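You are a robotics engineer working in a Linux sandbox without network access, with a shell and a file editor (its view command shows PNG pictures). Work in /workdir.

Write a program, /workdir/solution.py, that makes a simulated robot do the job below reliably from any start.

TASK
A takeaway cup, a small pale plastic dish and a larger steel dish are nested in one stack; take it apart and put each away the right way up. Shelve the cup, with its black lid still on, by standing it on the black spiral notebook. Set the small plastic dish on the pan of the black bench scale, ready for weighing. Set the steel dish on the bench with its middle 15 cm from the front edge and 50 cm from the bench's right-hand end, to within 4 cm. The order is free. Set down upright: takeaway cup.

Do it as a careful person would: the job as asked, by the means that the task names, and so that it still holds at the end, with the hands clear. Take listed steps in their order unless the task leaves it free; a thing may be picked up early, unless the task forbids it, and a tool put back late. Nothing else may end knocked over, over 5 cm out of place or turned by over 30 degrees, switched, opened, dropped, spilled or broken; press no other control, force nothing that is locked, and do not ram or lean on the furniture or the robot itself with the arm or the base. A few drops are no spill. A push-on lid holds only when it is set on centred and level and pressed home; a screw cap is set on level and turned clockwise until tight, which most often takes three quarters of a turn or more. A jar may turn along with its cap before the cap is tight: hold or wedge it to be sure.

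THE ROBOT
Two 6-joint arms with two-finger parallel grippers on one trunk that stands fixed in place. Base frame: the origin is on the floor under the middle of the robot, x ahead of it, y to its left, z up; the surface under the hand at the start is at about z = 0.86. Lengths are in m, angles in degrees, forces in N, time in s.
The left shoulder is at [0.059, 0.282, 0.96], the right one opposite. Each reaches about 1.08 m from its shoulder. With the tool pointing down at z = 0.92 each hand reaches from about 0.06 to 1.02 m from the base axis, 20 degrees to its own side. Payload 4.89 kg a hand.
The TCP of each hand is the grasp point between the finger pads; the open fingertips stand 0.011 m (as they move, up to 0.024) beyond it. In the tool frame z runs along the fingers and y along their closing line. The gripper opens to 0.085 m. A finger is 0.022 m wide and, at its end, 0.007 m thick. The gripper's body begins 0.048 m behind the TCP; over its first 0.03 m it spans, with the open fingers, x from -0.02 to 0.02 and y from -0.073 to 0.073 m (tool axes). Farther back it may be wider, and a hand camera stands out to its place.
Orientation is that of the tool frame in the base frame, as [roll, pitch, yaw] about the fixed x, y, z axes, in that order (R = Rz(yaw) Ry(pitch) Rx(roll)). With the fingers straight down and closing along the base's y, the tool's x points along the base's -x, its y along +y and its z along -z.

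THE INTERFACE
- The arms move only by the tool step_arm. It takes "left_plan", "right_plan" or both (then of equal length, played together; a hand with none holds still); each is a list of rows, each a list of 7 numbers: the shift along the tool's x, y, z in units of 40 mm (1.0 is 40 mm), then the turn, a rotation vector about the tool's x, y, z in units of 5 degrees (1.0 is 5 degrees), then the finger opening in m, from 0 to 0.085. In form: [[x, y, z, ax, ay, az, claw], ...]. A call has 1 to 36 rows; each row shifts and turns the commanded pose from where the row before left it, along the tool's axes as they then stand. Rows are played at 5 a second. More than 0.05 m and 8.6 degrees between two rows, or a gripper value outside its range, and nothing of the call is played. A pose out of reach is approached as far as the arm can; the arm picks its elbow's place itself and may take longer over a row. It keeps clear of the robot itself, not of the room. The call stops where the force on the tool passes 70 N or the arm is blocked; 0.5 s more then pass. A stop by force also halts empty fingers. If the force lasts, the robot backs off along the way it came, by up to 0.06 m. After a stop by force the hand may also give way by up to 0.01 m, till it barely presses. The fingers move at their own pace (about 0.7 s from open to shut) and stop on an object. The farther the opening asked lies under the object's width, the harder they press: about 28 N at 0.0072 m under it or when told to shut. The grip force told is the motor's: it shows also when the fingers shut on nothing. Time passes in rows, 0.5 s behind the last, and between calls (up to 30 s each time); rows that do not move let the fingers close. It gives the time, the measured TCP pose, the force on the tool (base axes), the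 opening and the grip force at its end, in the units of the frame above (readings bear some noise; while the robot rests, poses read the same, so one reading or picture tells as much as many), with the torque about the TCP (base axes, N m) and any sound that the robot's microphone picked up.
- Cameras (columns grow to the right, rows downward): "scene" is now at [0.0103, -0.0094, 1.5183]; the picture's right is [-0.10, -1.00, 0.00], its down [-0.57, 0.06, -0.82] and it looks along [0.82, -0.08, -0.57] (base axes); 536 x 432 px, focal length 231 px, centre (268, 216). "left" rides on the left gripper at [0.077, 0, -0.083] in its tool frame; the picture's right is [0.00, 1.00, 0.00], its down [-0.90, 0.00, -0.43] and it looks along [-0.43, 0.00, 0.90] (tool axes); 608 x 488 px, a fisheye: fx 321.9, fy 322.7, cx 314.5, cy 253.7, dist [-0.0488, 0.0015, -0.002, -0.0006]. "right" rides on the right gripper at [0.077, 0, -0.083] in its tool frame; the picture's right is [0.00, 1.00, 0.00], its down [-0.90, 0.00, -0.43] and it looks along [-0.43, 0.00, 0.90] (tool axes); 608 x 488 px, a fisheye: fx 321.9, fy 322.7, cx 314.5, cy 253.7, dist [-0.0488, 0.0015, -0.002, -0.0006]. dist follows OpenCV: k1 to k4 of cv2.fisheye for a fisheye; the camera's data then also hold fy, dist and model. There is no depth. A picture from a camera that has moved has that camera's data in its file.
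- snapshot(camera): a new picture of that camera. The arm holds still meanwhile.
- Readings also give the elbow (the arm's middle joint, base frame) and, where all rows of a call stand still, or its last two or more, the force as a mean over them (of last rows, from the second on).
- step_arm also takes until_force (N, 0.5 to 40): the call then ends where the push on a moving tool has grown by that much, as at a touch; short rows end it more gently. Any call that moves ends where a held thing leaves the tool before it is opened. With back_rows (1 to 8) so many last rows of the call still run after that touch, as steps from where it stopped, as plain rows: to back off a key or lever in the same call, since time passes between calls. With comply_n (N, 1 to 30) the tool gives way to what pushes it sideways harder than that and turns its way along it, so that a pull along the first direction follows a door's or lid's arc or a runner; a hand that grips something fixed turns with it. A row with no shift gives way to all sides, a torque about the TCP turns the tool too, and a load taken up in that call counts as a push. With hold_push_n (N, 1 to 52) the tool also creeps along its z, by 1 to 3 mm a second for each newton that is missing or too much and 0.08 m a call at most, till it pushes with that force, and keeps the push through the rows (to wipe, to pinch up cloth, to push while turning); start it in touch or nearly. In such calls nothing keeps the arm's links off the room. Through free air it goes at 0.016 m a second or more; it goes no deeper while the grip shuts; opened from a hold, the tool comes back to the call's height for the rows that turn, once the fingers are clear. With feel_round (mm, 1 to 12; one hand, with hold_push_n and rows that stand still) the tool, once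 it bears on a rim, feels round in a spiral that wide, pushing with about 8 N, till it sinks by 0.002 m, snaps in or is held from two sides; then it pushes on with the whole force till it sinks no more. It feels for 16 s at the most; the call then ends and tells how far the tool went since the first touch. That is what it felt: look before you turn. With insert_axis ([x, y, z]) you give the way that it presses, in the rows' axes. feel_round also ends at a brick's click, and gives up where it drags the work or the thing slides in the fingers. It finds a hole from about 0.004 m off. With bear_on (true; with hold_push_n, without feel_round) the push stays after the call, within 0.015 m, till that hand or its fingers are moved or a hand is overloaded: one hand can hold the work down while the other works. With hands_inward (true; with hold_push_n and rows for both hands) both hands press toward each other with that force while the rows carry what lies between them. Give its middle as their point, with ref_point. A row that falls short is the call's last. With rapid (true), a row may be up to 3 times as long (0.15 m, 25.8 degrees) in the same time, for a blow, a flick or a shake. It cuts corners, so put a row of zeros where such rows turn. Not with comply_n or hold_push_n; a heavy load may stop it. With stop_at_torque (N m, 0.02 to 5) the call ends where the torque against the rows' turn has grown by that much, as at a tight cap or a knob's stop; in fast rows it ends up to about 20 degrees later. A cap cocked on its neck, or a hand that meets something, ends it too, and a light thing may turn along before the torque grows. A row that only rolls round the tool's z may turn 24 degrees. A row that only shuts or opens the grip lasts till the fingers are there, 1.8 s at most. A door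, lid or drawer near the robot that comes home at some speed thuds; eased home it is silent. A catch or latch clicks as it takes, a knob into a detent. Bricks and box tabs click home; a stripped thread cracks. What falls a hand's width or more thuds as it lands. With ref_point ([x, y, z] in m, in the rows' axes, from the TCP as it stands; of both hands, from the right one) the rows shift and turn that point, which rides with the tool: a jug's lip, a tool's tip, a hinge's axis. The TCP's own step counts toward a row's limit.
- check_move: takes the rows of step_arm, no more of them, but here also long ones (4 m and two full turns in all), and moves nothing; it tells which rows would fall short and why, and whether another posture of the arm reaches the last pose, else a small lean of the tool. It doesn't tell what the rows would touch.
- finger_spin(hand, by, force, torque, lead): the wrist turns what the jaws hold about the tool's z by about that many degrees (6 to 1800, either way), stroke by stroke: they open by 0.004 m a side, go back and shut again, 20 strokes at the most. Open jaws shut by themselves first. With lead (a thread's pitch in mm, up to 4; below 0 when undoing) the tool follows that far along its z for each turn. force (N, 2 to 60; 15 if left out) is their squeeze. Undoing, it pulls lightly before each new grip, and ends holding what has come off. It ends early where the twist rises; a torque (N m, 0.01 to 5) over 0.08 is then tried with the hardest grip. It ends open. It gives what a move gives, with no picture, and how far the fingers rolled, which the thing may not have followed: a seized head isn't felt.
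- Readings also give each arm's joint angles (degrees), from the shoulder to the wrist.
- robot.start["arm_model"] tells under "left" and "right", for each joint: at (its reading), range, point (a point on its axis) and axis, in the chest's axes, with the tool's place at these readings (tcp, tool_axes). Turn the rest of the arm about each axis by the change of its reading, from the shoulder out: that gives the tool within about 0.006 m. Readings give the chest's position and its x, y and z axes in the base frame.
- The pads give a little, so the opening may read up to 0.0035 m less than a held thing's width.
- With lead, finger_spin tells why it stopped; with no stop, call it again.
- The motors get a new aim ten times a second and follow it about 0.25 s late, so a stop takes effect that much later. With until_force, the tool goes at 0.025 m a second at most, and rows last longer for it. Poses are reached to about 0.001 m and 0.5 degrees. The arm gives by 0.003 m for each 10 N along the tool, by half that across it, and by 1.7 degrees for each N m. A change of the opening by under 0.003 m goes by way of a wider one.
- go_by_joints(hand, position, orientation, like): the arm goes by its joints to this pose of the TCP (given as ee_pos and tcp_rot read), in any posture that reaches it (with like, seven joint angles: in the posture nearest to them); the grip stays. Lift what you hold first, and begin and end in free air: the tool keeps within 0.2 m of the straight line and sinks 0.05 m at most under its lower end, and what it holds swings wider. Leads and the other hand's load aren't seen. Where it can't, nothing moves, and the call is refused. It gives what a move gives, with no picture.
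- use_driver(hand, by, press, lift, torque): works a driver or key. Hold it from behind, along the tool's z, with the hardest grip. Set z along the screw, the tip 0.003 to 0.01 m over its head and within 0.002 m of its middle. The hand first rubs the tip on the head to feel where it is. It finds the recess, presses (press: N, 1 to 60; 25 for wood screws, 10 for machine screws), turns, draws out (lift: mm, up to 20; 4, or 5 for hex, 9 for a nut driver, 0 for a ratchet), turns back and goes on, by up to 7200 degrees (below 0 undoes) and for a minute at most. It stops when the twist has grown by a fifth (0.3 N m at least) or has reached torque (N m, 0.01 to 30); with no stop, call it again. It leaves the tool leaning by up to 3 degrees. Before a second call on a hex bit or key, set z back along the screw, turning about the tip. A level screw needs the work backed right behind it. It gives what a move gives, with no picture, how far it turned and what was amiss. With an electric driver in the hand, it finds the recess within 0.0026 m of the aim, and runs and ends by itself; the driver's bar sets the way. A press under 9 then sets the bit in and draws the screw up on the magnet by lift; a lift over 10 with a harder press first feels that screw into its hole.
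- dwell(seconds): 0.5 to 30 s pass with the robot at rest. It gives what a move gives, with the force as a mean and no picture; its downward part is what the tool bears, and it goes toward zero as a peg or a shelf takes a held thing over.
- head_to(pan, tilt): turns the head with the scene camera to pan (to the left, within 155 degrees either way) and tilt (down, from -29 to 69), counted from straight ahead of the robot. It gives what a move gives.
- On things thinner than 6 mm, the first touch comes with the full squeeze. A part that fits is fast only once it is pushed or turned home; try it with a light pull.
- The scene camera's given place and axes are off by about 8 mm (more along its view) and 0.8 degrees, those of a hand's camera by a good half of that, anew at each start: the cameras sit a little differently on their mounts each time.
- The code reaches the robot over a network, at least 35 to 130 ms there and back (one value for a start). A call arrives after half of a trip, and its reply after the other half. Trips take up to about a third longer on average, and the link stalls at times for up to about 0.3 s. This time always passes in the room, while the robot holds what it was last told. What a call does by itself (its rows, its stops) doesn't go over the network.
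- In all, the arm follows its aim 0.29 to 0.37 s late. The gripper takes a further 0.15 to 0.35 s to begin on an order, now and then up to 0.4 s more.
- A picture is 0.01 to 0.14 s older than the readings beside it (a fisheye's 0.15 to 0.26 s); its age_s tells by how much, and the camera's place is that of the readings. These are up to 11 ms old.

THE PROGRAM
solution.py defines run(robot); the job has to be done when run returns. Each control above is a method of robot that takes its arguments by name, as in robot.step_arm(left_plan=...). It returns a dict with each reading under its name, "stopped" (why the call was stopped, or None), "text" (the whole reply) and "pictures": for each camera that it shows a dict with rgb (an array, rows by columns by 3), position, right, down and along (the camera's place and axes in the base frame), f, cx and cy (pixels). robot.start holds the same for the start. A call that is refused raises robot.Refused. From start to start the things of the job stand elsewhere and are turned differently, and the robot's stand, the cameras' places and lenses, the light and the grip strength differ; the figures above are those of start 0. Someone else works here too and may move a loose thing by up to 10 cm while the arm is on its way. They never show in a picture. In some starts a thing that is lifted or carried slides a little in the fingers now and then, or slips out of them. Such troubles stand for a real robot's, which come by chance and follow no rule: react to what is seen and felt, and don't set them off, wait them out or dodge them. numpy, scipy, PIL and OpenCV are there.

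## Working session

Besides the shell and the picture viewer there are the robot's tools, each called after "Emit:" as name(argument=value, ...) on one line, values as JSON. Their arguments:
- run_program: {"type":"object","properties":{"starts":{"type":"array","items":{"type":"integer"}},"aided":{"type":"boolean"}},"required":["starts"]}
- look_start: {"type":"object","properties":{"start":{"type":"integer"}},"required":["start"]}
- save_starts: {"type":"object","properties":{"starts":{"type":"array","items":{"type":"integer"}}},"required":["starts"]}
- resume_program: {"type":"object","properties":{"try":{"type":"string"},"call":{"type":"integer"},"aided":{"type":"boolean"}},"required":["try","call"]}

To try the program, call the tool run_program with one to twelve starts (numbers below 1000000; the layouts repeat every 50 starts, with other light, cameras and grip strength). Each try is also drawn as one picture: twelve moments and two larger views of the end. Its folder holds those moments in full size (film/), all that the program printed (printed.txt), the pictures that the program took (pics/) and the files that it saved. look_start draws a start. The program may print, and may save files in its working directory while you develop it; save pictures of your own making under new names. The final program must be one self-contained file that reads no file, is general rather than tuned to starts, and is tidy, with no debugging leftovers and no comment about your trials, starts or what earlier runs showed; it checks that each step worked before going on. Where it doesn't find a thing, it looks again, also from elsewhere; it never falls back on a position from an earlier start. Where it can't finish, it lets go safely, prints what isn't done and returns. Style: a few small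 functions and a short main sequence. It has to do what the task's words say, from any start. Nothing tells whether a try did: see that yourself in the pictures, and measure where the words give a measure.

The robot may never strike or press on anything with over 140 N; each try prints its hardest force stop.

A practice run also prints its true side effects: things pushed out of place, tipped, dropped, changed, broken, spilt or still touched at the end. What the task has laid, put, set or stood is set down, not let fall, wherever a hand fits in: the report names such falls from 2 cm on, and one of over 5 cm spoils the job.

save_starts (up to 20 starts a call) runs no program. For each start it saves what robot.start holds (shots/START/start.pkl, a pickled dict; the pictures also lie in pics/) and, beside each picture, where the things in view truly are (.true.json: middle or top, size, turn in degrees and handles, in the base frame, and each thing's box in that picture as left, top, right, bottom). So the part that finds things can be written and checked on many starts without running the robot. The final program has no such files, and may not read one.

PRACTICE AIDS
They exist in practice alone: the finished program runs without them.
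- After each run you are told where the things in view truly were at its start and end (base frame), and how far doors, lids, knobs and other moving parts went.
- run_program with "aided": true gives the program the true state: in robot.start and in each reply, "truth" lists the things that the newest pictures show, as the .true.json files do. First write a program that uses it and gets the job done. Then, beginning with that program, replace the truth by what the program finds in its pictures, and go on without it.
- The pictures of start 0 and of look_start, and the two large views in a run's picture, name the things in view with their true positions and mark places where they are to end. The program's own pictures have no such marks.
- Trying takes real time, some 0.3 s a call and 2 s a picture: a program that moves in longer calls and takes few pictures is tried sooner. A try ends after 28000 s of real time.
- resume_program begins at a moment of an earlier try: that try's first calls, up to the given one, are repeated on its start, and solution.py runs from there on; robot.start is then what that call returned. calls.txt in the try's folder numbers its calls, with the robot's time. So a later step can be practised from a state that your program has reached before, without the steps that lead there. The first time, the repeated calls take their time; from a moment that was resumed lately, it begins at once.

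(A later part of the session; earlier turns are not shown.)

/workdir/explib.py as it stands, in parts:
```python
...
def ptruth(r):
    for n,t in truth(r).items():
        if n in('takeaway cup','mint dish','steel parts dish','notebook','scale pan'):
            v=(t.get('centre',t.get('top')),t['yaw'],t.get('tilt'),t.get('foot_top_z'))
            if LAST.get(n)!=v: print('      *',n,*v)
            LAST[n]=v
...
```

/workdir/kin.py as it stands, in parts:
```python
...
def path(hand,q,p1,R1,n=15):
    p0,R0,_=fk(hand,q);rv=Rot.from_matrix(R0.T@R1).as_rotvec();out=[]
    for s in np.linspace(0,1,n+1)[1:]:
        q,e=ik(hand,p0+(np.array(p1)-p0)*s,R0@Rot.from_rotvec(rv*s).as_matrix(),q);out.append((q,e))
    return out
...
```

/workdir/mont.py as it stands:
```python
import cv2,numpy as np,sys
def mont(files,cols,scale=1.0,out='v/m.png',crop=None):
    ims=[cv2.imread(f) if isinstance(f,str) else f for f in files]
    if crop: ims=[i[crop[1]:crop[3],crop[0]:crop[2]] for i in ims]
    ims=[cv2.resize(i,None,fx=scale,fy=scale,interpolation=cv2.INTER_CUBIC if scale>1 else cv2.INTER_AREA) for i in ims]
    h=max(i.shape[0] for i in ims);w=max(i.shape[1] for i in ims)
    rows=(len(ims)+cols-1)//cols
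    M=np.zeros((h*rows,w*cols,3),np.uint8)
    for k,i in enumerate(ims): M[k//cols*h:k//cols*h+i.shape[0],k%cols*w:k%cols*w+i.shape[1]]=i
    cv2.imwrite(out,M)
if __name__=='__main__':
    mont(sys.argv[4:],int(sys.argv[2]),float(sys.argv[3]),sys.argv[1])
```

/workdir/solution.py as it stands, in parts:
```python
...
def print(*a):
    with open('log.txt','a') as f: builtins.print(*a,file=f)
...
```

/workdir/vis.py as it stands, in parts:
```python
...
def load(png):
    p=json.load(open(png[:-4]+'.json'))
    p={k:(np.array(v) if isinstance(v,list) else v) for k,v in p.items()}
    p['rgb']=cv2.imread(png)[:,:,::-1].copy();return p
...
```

```bash
cd /workdir; cat > p1.py <<'E'
import itertools

import cv2
import numpy as np
from scipy.optimize import least_squares
from scipy.spatial.transform import Rotation as Rot

BENCH = 0.86


def at(point, z):
    return np.array([point[0], point[1], z])


def turn(rotvec):
    return Rot.from_rotvec(rotvec).as_matrix()


def unit(vectors):
    return vectors / np.linalg.norm(vectors, axis=-1, keepdims=True)


def grid(middle, reach, cell):
    """A level square of points round middle; the first index runs along x."""
    steps = np.arange(-round(reach / cell), round(reach / cell) + 1) * cell
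    return np.stack(np.meshgrid(steps, steps, [0.0], indexing="ij"), -1)[:, :, 0] + middle


class View:
    """A hand camera's picture, read at points of the base frame."""

    def __init__(self, picture, tcp, tool, width, mount):
        self.picture = picture
        axes = np.array([picture[k] for k in ("right", "down", "along")]).T
        self.eye = picture["position"] + axes @ mount[:3]
        self.axes = axes @ turn(mount[3:])
        self.rgb = cv2.GaussianBlur(picture["rgb"].astype(np.float32), (0, 0), 0.7)
        self.shade = np.log(self.rgb.mean(2) + 10)
        rows, cols = np.indices(self.shade.shape)
        self.clear = (np.hypot(cols - picture["cx"], rows - picture["cy"]) < 0.98 * picture["f"]).astype(np.float32)
        self.hide_gripper(tcp, tool, width)

    def hide_gripper(self, tcp, tool, width):
        inner, tip = width / 2, 0.024 - 1.8 * width ** 2
        for side in (-1, 1):
            pad = [(x, side * y, z) for x in (-0.012, 0.012) for y, z in
                   ((inner, tip), (inner + 0.010, tip), (inner + 0.018, tip - 0.04), (inner, tip - 0.04))]
            links = [(x, side * y, z) for x in (-0.012, 0.02) for y, z in
                     ((inner, tip - 0.036), (inner + 0.033, tip - 0.042), (0.075, -0.07), (0.0, -0.08))]
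            self.hide(tcp + np.array(pad) @ tool.T)
            self.hide(tcp + np.array(links) @ tool.T)
        self.hide(tcp + np.array(list(itertools.product((0, 0.036), (-0.04, 0.04), (-0.06, -0.08)))) @ tool.T)

    def hide(self, points):
        """Leave out the part of the picture that these points span."""
        hull = cv2.convexHull(self.pixels(points).round().astype(np.int32))
        cv2.fillConvexPoly(self.clear, hull, 0)
        cv2.polylines(self.clear, [hull], True, 0, 9)

    def pixels(self, points):
        p = self.picture
        x, y, z = np.moveaxis((points - self.eye) @ self.axes, -1, 0)
        off = np.hypot(x, y) + 1e-9
        angle = np.minimum(np.arctan2(off, z), 1.6)
        bent = angle * np.polyval([*p["dist"][::-1], 1], angle ** 2) / off
        return np.stack([p["cx"] + p["f"] * x * bent, p["cy"] + p["fy"] * y * bent], -1).astype(np.float32)

    def read(self, points, image=None):
        """The log brightness at a 2-D array of points; NaN where they are out of sight."""
        where = self.pixels(points)
        values = cv2.remap(self.shade if image is None else image, where, None, cv2.INTER_LINEAR)
        values[cv2.remap(self.clear, where, None, cv2.INTER_LINEAR) < 0.99] = np.nan
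        return values


def matched_points(views):
    """Yields, for each pair of views, the places on a level plane where both see the same details."""
    plane = grid(at(np.mean([v.eye for v in views], 0) + [0.15, 0, 0], BENCH + 0.015), 0.4, 0.001)
    flat, seen = [], []
    for view in views:
        shade = view.read(plane)
        seen.append(cv2.erode(np.isfinite(shade).astype(np.uint8), np.ones((31, 31))))
        shade = np.nan_to_num(shade, nan=np.nanmedian(shade))
        flat.append(np.clip(128 + 110 * (shade - cv2.GaussianBlur(shade, (0, 0), 15)), 0, 255).astype(np.uint8))
    for a, b in itertools.permutations(range(len(views)), 2):
        here = cv2.goodFeaturesToTrack(flat[a], 200, 0.02, 7, mask=seen[a] & seen[b], blockSize=7)
        if here is None:
            continue
        there, ok, misfit = cv2.calcOpticalFlowPyrLK(flat[a], flat[b], here, None, winSize=(WIN, WIN), maxLevel=3)
        back = cv2.calcOpticalFlowPyrLK(flat[b], flat[a], there, None, winSize=(WIN, WIN), maxLevel=3)[0]
        good = (ok > 0) & (misfit < 12) & (np.linalg.norm(back - here, axis=2) < 0.4)
        first, second = (plane[0, 0] + np.c_[p[good][:, ::-1], np.zeros(good.sum())] * 0.001 for p in (here, there))
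        yield views[a], first, views[b], second
WIN=15

def fit_mount(views):
    """The camera's shift and turn on its mount that make the sight lines to the same details meet."""
    pairs = list(matched_points(views))

    def sight(view, points, mount):
        return view.eye + view.axes @ mount[:3], unit(points - view.eye) @ (view.axes @ turn(mount[3:]) @ view.axes.T).T

    def gaps(mount):
        found = [mount * [10, 10, 10, 5, 5, 5]]
        for a, first, b, second in pairs:
            (eye_a, rays_a), (eye_b, rays_b) = sight(a, first, mount), sight(b, second, mount)
            found.append(unit(np.cross(rays_a, rays_b)) @ (eye_a - eye_b) * 1000)
        return np.concatenate(found)

    mount = np.zeros(6)
    for scale in (3.0, 0.3):
        mount = least_squares(gaps, mount, loss="cauchy", f_scale=scale, x_scale=0.005).x
    g=np.abs(gaps(mount))
    return mount,len(g),(g<.5).sum(),np.median(g)
E
cat > data.py <<'E'
import pickle,glob,re,numpy as np,os
from scipy.spatial.transform import Rotation as Rot
np.set_printoptions(precision=1,suppress=True,linewidth=200)
RUNS=sorted(glob.glob('runs/00[56]_*'))
def raw(run,name,cam=None):
    st=pickle.load(open(run+'/start.pkl','rb'))
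    r=pickle.load(open(f'{run}/{name}.pkl','rb'))
    cam=cam or list(r['pictures'])[0];p=r['pictures'][cam]
    ax=lambda p:np.array([p[k] for k in('right','down','along')]).T
    p0=st['pictures'][cam];R0=Rot.from_euler('xyz',st[cam+'_tcp_rot'],degrees=True).as_matrix()
    M=ax(p)@ax(p0).T;R=M@R0;tcp=p['position']+M@(np.array(st[cam+'_ee_pos'])-p0['position'])
    w=.085
    if name!='start':
        log=open(run+('/log.txt' if os.path.exists(run+'/log.txt') else '/printed.txt')).read()
        w=float(re.findall(r' w ([-0-9.e]+) ',log[:log.index('SNAP '+name+'\n')])[-1])
    T={t['name']:t for t in r['truth']}
    return (p,tcp,R,w),T
E
cat > t1.py <<'E'
from data import *
import p1,time,cv2
from mont import mont
M={}
for run in RUNS:
  for h in('left','right'):
    vs=[p1.View(*raw(run,n,h)[0],np.zeros(6)) for n in ['start']+[f'cal_{h}{k}' for k in range(4)]]
    t=time.time();p1.WIN=15;m,*q=p1.fit_mount(vs);t=time.time()-t
    p1.WIN=11;m2,*q2=p1.fit_mount(vs[1:])
    if run in RUNS[:6]: print(run[9:],h,m*1000,(m2-m)*1000,q[0],q[1],'%.2f %.1fs'%(q[2],t))
    M[run,h]=m
pickle.dump(M,open('mounts.pkl','wb'))
ims=[]
for run,n,h in [(RUNS[0],'top','right'),(RUNS[1],'m0','left'),(RUNS[2],'m1','left'),(RUNS[3],'m6','left'),(RUNS[4],'nb0b','right'),(RUNS[5],'s1','left')]:
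    v=p1.View(*raw(run,n,h)[0],M[run,h]);im=v.picture['rgb'][:,:,::-1].copy();im[v.clear<.5,1]+=50;ims.append(im)
mont(ims,3,.8,'v/a.png')
E
python t1.py
```

```text
start1 left [ 3.3  1.8 -6.6  3.   2.4 -8.9] [ 0.  -0.1  0.4 -0.6  0.2 -0.5] 779 424 0.45 0.6s
start1 right [ 0.1  1.3  4.6 -7.9 -3.   2.9] [-0.5 -0.5 -0.2 -0.7  1.6  0.5] 884 487 0.42 0.5s
start2 left [-0.9 -2.3  1.9 -7.1 -3.   2.9] [ 0.6  0.7 -0.1  1.4 -2.   1.3] 705 367 0.47 0.5s
start2 right [-0.4  0.3  4.8 -4.8 -1.1 -0.1] [-0.6 -0.4 -0.2 -0.2  1.5  0.5] 769 481 0.33 0.5s
start22 left [ 0.3 -0.6  5.6 -0.9 -8.7  4.5] [ 0.5  0.1 -0.3  0.2 -1.4  1.2] 645 338 0.47 0.5s
start22 right [-0.6 -3.7 -6.2 -1.8 14.2 -3.5] [ 0.2  0.5 -0.3  2.  -0.1 -2.3] 683 395 0.40 0.5s
start3 left [-2.6  1.7 -1.   7.2  0.8  1.5] [ 1.  -0.4  1.  -0.4 -2.3  0.4] 677 368 0.45 0.5s
start3 right [ 1.6 -1.5 -2.7 -3.7 -0.3  9.5] [ 0.3  0.6 -0.   2.3 -0.4 -1.6] 714 364 0.49 0.5s
start5 left [ 0.5  7.2  9.4 -3.6 -0.3  1.8] [ 0.5  0.1  0.5  0.5 -1.4  0.5] 615 328 0.46 0.5s
start5 right [-0.3  1.3 -7.7  5.4 -1.  -6.5] [ 0.   0.1  0.1  0.8  0.  -1. ] 542 331 0.32 0.5s
start6 left [-4.  -2.6  6.4 -3.2 -5.5 -0.5] [-0.3 -0.1  0.1 -0.5  0.8 -0.1] 911 573 0.38 0.5s
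start6 right [ 2.4  5.3  0.3  8.   1.7 -5.6] [-0.5 -0.9 -0.1 -0.5  1.5 -0.6] 679 404 0.39 0.5s
```

View /workdir/v/a.png

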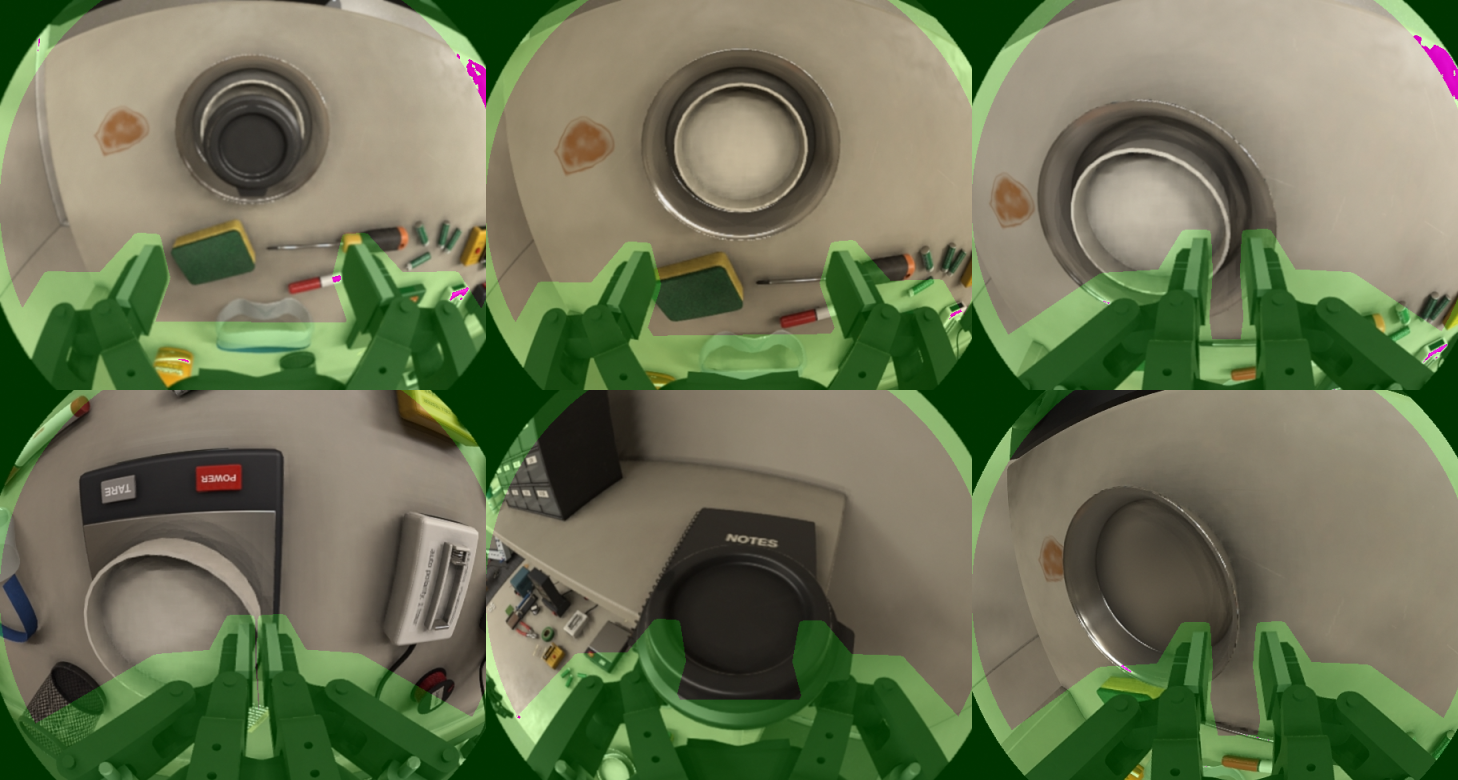

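```bash
cd /workdir; cat > t2.py <<'E'
from data import *
import p1,cv2
from mont import mont
M=pickle.load(open('mounts.pkl','rb'))
def V(run,n,h):
    a,T=raw(run,n,h);return p1.View(*a,M[run,h]),T
ims=[]
for run in RUNS[:4]:
  for n,h,name,z in [('top','right','takeaway cup',.95),('side1','right','takeaway cup',.963),('m0','left','mint dish',.896),('m1','left','mint dish',.896),('s0','left','steel parts dish',.902),('s1','left','steel parts dish',.902)]:
    v,T=V(run,n,h);c=T[name]['centre']
    r,a=np.meshgrid(np.arange(.015,.085,.00025),np.linspace(0,2*np.pi,250),indexing='ij')
    im=cv2.remap(v.picture['rgb'],v.pixels(np.stack([c[0]+r*np.cos(a),c[1]+r*np.sin(a),z+0*r],-1)),None,cv2.INTER_CUBIC)[:,:,::-1]
    im=((im/255)**.6*255).astype(np.uint8).copy()
    for k in range(20,85,5): im[(k-15)*4,::12]=(0,255,0) if k%10==0 else (0,0,255)
    for k in range(20,85,10): cv2.putText(im,str(k),(0,(k-15)*4),0,.35,(0,255,255))
    ims.append(im)
mont(ims,6,1,'v/a.png')
E
python t2.py
```

```text
(no output)
```

View /workdir/v/a.png

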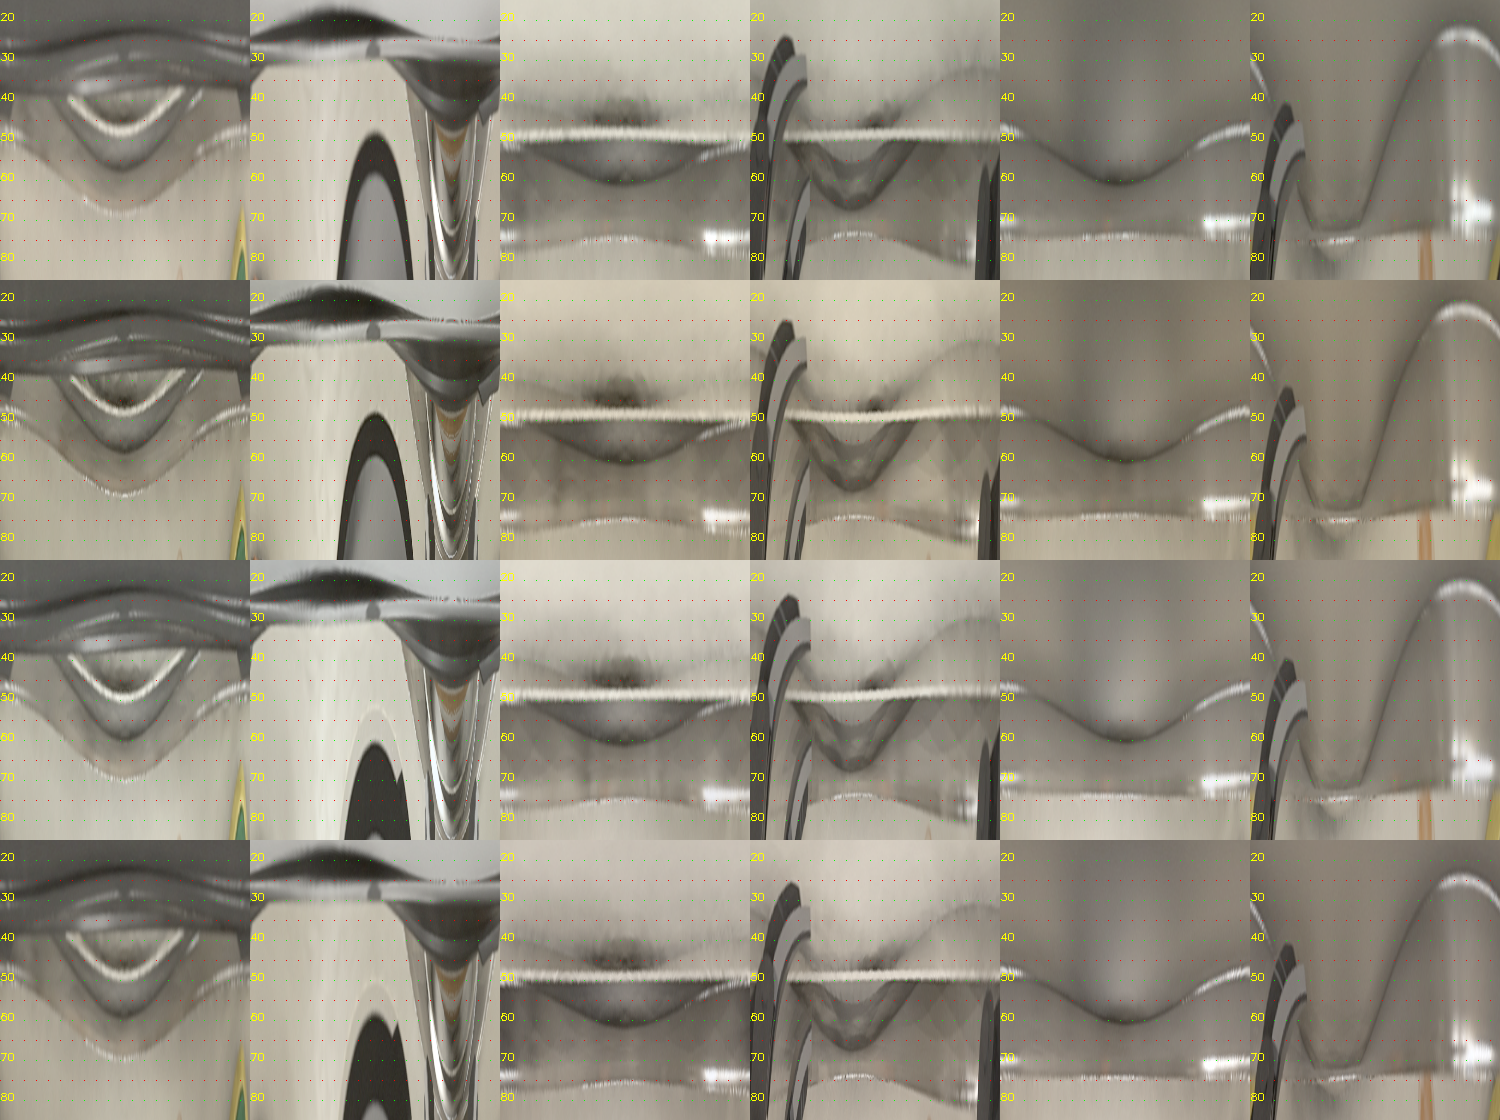

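```bash
cd /workdir; cat > t3.py <<'E'
from data import *
import p1,cv2
from mont import mont
M=pickle.load(open('mounts.pkl','rb'))
def V(run,n,h):
    a,T=raw(run,n,h);return p1.View(*a,M[run,h]),T
ims=[]
for run in [RUNS[0],RUNS[4],RUNS[5]]:
  for n in ['start','cal_right0','cal_right2','cal_right3']:
    v,T=V(run,n,'right');c=np.array(T['lab bench top']['top'])+[-.15,-.77,0]
    g=p1.grid(c+[.15,.22,0],.36,.002)
    im=cv2.remap(v.picture['rgb'],v.pixels(g),None,cv2.INTER_CUBIC)[:,:,::-1].copy()
    im[105,70::20]=(0,255,0);im[105::20,70]=(0,255,0)
    ims.append(im[::-1,::-1])
  v,T=V(run,'scale','left');g=p1.grid(p1.at(T['scale pan']['top'],.886),.12,.12/180)
  im=cv2.remap(v.picture['rgb'],v.pixels(g),None,cv2.INTER_CUBIC)[:,:,::-1].copy();im[::15,::15]=(0,255,0);im[180,::3]=im[::3,180]=(0,255,255);ims.append(im[::-1,::-1])
mont(ims,5,1,'v/a.png')
E
python t3.py
```

```text
(no output)
```

View /workdir/v/a.png

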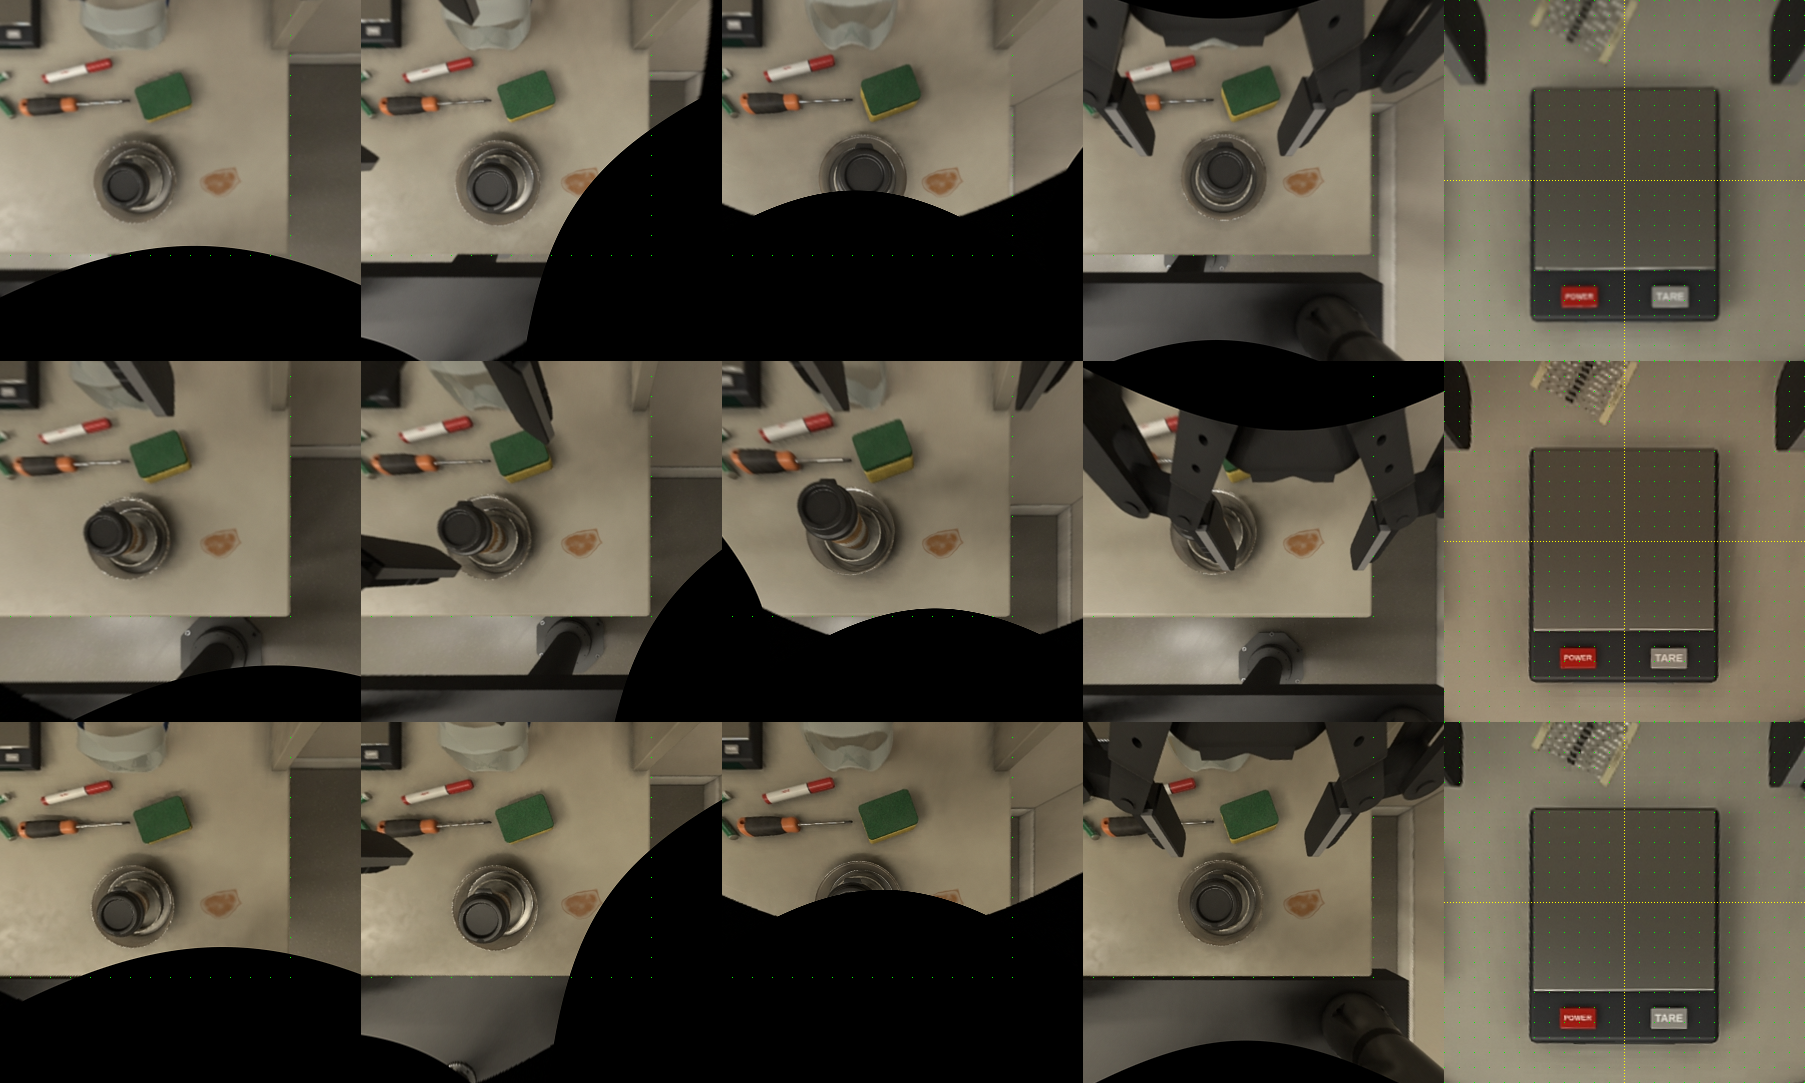

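```bash
cd /workdir && ls && cat p1.py && cat data.py && cat explib.py && cat aided_main.py
```

```text
aided_main.py
data.py
explib.py
k2.py
kin.py
mont.py
mounts.pkl
p1.py
pics
runs
sh.py
shots
solution.py
start0
t1.py
t2.py
t3.py
tab.py
v
vis.py
import itertools

import cv2
import numpy as np
from scipy.optimize import least_squares
from scipy.spatial.transform import Rotation as Rot

BENCH = 0.86


def at(point, z):
    return np.array([point[0], point[1], z])


def turn(rotvec):
    return Rot.from_rotvec(rotvec).as_matrix()


def unit(vectors):
    return vectors / np.linalg.norm(vectors, axis=-1, keepdims=True)


def grid(middle, reach, cell):
    """A level square of points round middle; the first index runs along x."""
    steps = np.arange(-round(reach / cell), round(reach / cell) + 1) * cell
    return np.stack(np.meshgrid(steps, steps, [0.0], indexing="ij"), -1)[:, :, 0] + middle


class View:
    """A hand camera's picture, read at points of the base frame."""

    def __init__(self, picture, tcp, tool, width, mount):
        self.picture = picture
        axes = np.array([picture[k] for k in ("right", "down", "along")]).T
        self.eye = picture["position"] + axes @ mount[:3]
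        self.axes = axes @ turn(mount[3:])
        self.rgb = cv2.GaussianBlur(picture["rgb"].astype(np.float32), (0, 0), 0.7)
        self.shade = np.log(self.rgb.mean(2) + 10)
        rows, cols = np.indices(self.shade.shape)
        self.clear = (np.hypot(cols - picture["cx"], rows - picture["cy"]) < 0.98 * picture["f"]).astype(np.float32)
        self.hide_gripper(tcp, tool, width)

    def hide_gripper(self, tcp, tool, width):
        inner, tip = width / 2, 0.024 - 1.8 * width ** 2
        for side in (-1, 1):
            pad = [(x, side * y, z) for x in (-0.012, 0.012) for y, z in
                   ((inner, tip), (inner + 0.010, tip), (inner + 0.018, tip - 0.04), (inner, tip - 0.04))]
            links = [(x, side * y, z) for x in (-0.012, 0.02) for y, z in
                     ((inner, tip - 0.036), (inner + 0.033, tip - 0.042), (0.075, -0.07), (0.0, -0.08))]
            self.hide(tcp + np.array(pad) @ tool.T)
            self.hide(tcp + np.array(links) @ tool.T)
        self.hide(tcp + np.array(list(itertools.product((0, 0.036), (-0.04, 0.04), (-0.06, -0.08)))) @ tool.T)

    def hide(self, points):
        """Leave out the part of the picture that these points span."""
        hull = cv2.convexHull(self.pixels(points).round().astype(np.int32))
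        cv2.fillConvexPoly(self.clear, hull, 0)
        cv2.polylines(self.clear, [hull], True, 0, 9)

    def pixels(self, points):
        p = self.picture
        x, y, z = np.moveaxis((points - self.eye) @ self.axes, -1, 0)
        off = np.hypot(x, y) + 1e-9
        angle = np.minimum(np.arctan2(off, z), 1.6)
        bent = angle * np.polyval([*p["dist"][::-1], 1], angle ** 2) / off
        return np.stack([p["cx"] + p["f"] * x * bent, p["cy"] + p["fy"] * y * bent], -1).astype(np.float32)

    def read(self, points, image=None):
        """The log brightness at a 2-D array of points; NaN where they are out of sight."""
        where = self.pixels(points)
        values = cv2.remap(self.shade if image is None else image, where, None, cv2.INTER_LINEAR)
        values[cv2.remap(self.clear, where, None, cv2.INTER_LINEAR) < 0.99] = np.nan
        return values


def matched_points(views):
    """Yields, for each pair of views, the places on a level plane where both see the same details."""
    plane = grid(at(np.mean([v.eye for v in views], 0) + [0.15, 0, 0], BENCH + 0.015), 0.4, 0.001)
    flat, seen = [], []
    for view in views:
        shade = view.read(plane)
        seen.append(cv2.erode(np.isfinite(shade).astype(np.uint8), np.ones((31, 31))))
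        shade = np.nan_to_num(shade, nan=np.nanmedian(shade))
        flat.append(np.clip(128 + 110 * (shade - cv2.GaussianBlur(shade, (0, 0), 15)), 0, 255).astype(np.uint8))
    for a, b in itertools.permutations(range(len(views)), 2):
        here = cv2.goodFeaturesToTrack(flat[a], 200, 0.02, 7, mask=seen[a] & seen[b], blockSize=7)
        if here is None:
            continue
        there, ok, misfit = cv2.calcOpticalFlowPyrLK(flat[a], flat[b], here, None, winSize=(WIN, WIN), maxLevel=3)
        back = cv2.calcOpticalFlowPyrLK(flat[b], flat[a], there, None, winSize=(WIN, WIN), maxLevel=3)[0]
        good = (ok > 0) & (misfit < 12) & (np.linalg.norm(back - here, axis=2) < 0.4)
        first, second = (plane[0, 0] + np.c_[p[good][:, ::-1], np.zeros(good.sum())] * 0.001 for p in (here, there))
        yield views[a], first, views[b], second
WIN=15

def fit_mount(views):
    """The camera's shift and turn on its mount that make the sight lines to the same details meet."""
    pairs = list(matched_points(views))

    def sight(view, points, mount):
        return view.eye + view.axes @ mount[:3], unit(points - view.eye) @ (view.axes @ turn(mount[3:]) @ view.axes.T).T

    def gaps(mount):
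        found = [mount * [10, 10, 10, 5, 5, 5]]
        for a, first, b, second in pairs:
            (eye_a, rays_a), (eye_b, rays_b) = sight(a, first, mount), sight(b, second, mount)
            found.append(unit(np.cross(rays_a, rays_b)) @ (eye_a - eye_b) * 1000)
        return np.concatenate(found)

    mount = np.zeros(6)
    for scale in (3.0, 0.3):
        mount = least_squares(gaps, mount, loss="cauchy", f_scale=scale, x_scale=0.005).x
    g=np.abs(gaps(mount))
    return mount,len(g),(g<.5).sum(),np.median(g)
import pickle,glob,re,numpy as np,os
from scipy.spatial.transform import Rotation as Rot
np.set_printoptions(precision=1,suppress=True,linewidth=200)
RUNS=sorted(glob.glob('runs/00[56]_*'))
def raw(run,name,cam=None):
    st=pickle.load(open(run+'/start.pkl','rb'))
    r=pickle.load(open(f'{run}/{name}.pkl','rb'))
    cam=cam or list(r['pictures'])[0];p=r['pictures'][cam]
    ax=lambda p:np.array([p[k] for k in('right','down','along')]).T
    p0=st['pictures'][cam];R0=Rot.from_euler('xyz',st[cam+'_tcp_rot'],degrees=True).as_matrix()
    M=ax(p)@ax(p0).T;R=M@R0;tcp=p['position']+M@(np.array(st[cam+'_ee_pos'])-p0['position'])
    w=.085
    if name!='start':
        log=open(run+('/log.txt' if os.path.exists(run+'/log.txt') else '/printed.txt')).read()
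        w=float(re.findall(r' w ([-0-9.e]+) ',log[:log.index('SNAP '+name+'\n')])[-1])
    T={t['name']:t for t in r['truth']}
    return (p,tcp,R,w),T
import numpy as np,pickle
from scipy.spatial.transform import Rotation as Rot
np.set_printoptions(precision=4,suppress=True,linewidth=200)
def side(yaw,tilt):
    y,t=np.radians([yaw,tilt])
    z=np.array([np.cos(y)*np.cos(t),np.sin(y)*np.cos(t),-np.sin(t)])
    x=np.array([np.cos(y)*np.sin(t),np.sin(y)*np.sin(t),np.cos(t)])
    return np.c_[x,np.cross(z,x),z]
class Arm:
    def __init__(s,robot,h):
        s.robot=robot;s.h=h;s.r=robot.start;s.claw=.085 if robot.start[h+'_gripper_force']<1 else 0
        s.cp,s.cR=s.p,s.R
    @property
    def p(s): return np.array(s.r[s.h+'_ee_pos'])
    @property
    def R(s): return Rot.from_euler('xyz',s.r[s.h+'_tcp_rot'],degrees=True).as_matrix()
    def show(s,tag=''):
        r=s.r;h=s.h
        print(tag,h,'t',r['t'],r[h+'_ee_pos'],r[h+'_tcp_rot'],'F',r[h+'_wrist_force'],'T',r[h+'_ft_torque'],'w',r[h+'_width'],r[h+'_gripper_force'],'q',r[h+'_joint angles'],r['stopped'],[l for l in r['text'].split('\n') if not l.startswith(('t:','stopped','left','right','chest','head'))]);ptruth(r)
    def move(s,p=None,R=None,claw=None,step=.04,turn=7,**kw):
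        p=s.cp if p is None else np.array(p,float);R=s.cR if R is None else R
        if claw is not None: s.claw=claw
        p0,R0=s.cp,s.cR;rv=Rot.from_matrix(R0.T@R).as_rotvec()
        n=int(max(1,np.ceil(np.linalg.norm(p-p0)/step),np.ceil(np.degrees(np.linalg.norm(rv))/turn)))
        rows=[[*((R0@Rot.from_rotvec(rv*i/n).as_matrix()).T@(p-p0)/n/.04),*(np.degrees(rv)/n/5),s.claw] for i in range(n)]
        if not kw: rows+=[[0,0,0,0,0,0,s.claw]]*2;n+=2
        rows=[[float(v) for v in r] for r in rows]
        for i in range(0,n,36):
            s.r=s.robot.step_arm(**{s.h+'_plan':rows[i:i+36]},**kw)
            if s.r['stopped']: break
        s.cp,s.cR=(s.p,s.R) if s.r['stopped'] else (p,R)
        s.show('move->%s'%p)
        return s.r['stopped']
    def grip(s,claw,n=3):
        s.claw=claw
        s.r=s.robot.step_arm(**{s.h+'_plan':[[0,0,0,0,0,0,claw]]*n});s.show('grip')
def snap(robot,cam,name):
    r=robot.snapshot(camera=cam)
    pickle.dump(r,open(name+'.pkl','wb'));print('SNAP',name);ptruth(r);return r
def truth(r):
    return {t['name']:t for t in r['truth']}
LAST={}
def ptruth(r):
    for n,t in truth(r).items():
        if n in('takeaway cup','mint dish','steel parts dish','notebook','scale pan'):
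            v=(t.get('centre',t.get('top')),t['yaw'],t.get('tilt'),t.get('foot_top_z'))
            if LAST.get(n)!=v: print('      *',n,*v)
            LAST[n]=v
def where(n): return np.array(LAST[n][0])
def at(p,z): return np.array([p[0],p[1],z])
def calib(robot,A,s):
    for k,(p,R) in enumerate([([.48,.16*s,1.12],side(235,90)),([.48,.16*s,1.10],side(125,90)),([.48,.16*s,1.08],side(180,110)),([.40,.16*s,1.08],side(180,70))]):
        A.move(p,R);snap(robot,A.h,f'cal_{A.h}{k}')
def run(robot):
    ptruth(robot.start);pickle.dump(robot.start,open('start.pkl','wb'))
    bench=np.array(truth(robot.start)['lab bench top']['top']);front=bench[0]-.15;goal=bench+[0,-.27,0]
    R=Arm(robot,'right');L=Arm(robot,'left');D=side(180,90)
    calib(robot,L,1);sc=where('scale pan');L.move([front+.25,sc[1],1.02],D);L.move(at(sc,1.02)+[-.01,0,0]);snap(robot,'left','scale');L.move([.42,.35,1.02],D)
    calib(robot,R,-1)
    R.move(at(where('takeaway cup'),1.06)+[.03,0,0],D);snap(robot,'right','top')
    S=side(110,25)
    R.move(at(where('takeaway cup'),.98)-S[:,2]*.12,S);snap(robot,'right','side0')
    R.move(at(where('takeaway cup'),.92)-S[:,2]*.07,S);snap(robot,'right','side1')
    R.move(at(where('takeaway cup'),.92),S,step=.015);snap(robot,'right','side2')
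    R.grip(0.,5)
    R.move(R.p+[0,0,.04],step=.01);snap(robot,'right','held1')
    R.move(R.p+[0,0,.06],step=.02)
    nb=where('notebook');yaw=np.degrees(np.arctan2(nb[1]+.42,nb[0]-.06))+10
    S=side(yaw,25);u=at(S[:,2],0);u/=u[0]
    stand=at(nb,1.50)-u*(nb[0]-front-.32)
    R.move(stand,S);snap(robot,'right','nb0');snap(robot,'scene','nb0s')
    R.move(at(where('notebook'),1.465)-u*.12,S,step=.03);snap(robot,'right','nb0b')
    R.move(at(where('notebook'),1.46),S,step=.03);snap(robot,'right','nb1')
    R.move(at(where('notebook'),1.45),S,step=.03)
    R.move(at(where('notebook'),1.43),S,step=.002,until_force=3)
    R.grip(.085,5)
    R.move(R.p-S[:,2]*.08,step=.015);snap(robot,'right','nb4')
    R.move(stand);snap(robot,'right','nb5')
    R.move([.42,-.42,1.2],D)
    L.move(at(where('mint dish'),1.0)+[.03,0,0],D);snap(robot,'left','m0')
    o=np.array([0,.048,0])
    L.move(at(where('mint dish'),.94)+o,D,claw=.018);snap(robot,'left','m1')
    L.move(at(where('mint dish'),.906)+o,D,step=.005,until_force=4)
    L.grip(0,4)
    L.move(L.p+[0,0,.045],step=.01);snap(robot,'left','m3')
    sc=where('scale pan')
    L.move([front+.2,sc[1]+o[1],.952],step=.03)
    L.move(at(where('scale pan'),.952)+o+[-.1,0,0],step=.03);snap(robot,'left','m5')
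    L.move(at(where('scale pan'),.94)+o,step=.03);snap(robot,'left','m6')
    L.move(at(where('scale pan'),.912)+o,step=.002,until_force=3)
    L.grip(.016,4);L.move(L.p+[0,0,.04],step=.01)
    L.move(at(where('scale pan'),1.0),claw=.085);snap(robot,'left','m7')
    L.move([front+.2,sc[1],1.0])
    L.move(at(where('steel parts dish'),1.0)+[.03,0,0],D);snap(robot,'left','s0')
    S=Rot.from_euler('x',-20,degrees=True).as_matrix()@D;o=np.array([0,.0725,0])
    L.move(at(where('steel parts dish'),.905)+o-S[:,2]*.04,S,claw=.025);snap(robot,'left','s1')
    L.move(at(where('steel parts dish'),.905)+o,S,step=.005,until_force=4)
    L.grip(0,4)
    L.move(L.p+[0,0,.018],step=.006);snap(robot,'left','s3')
    L.move(at(goal,.923)+o,step=.03);snap(robot,'left','s4')
    L.move(at(goal,.895)+o,step=.002,until_force=4)
    L.grip(.025,4);L.move(L.p-S[:,2]*.04,step=.01)
    L.move(at(goal,1.0)+[.03,0,0],D,claw=.085);snap(robot,'left','s5')
```

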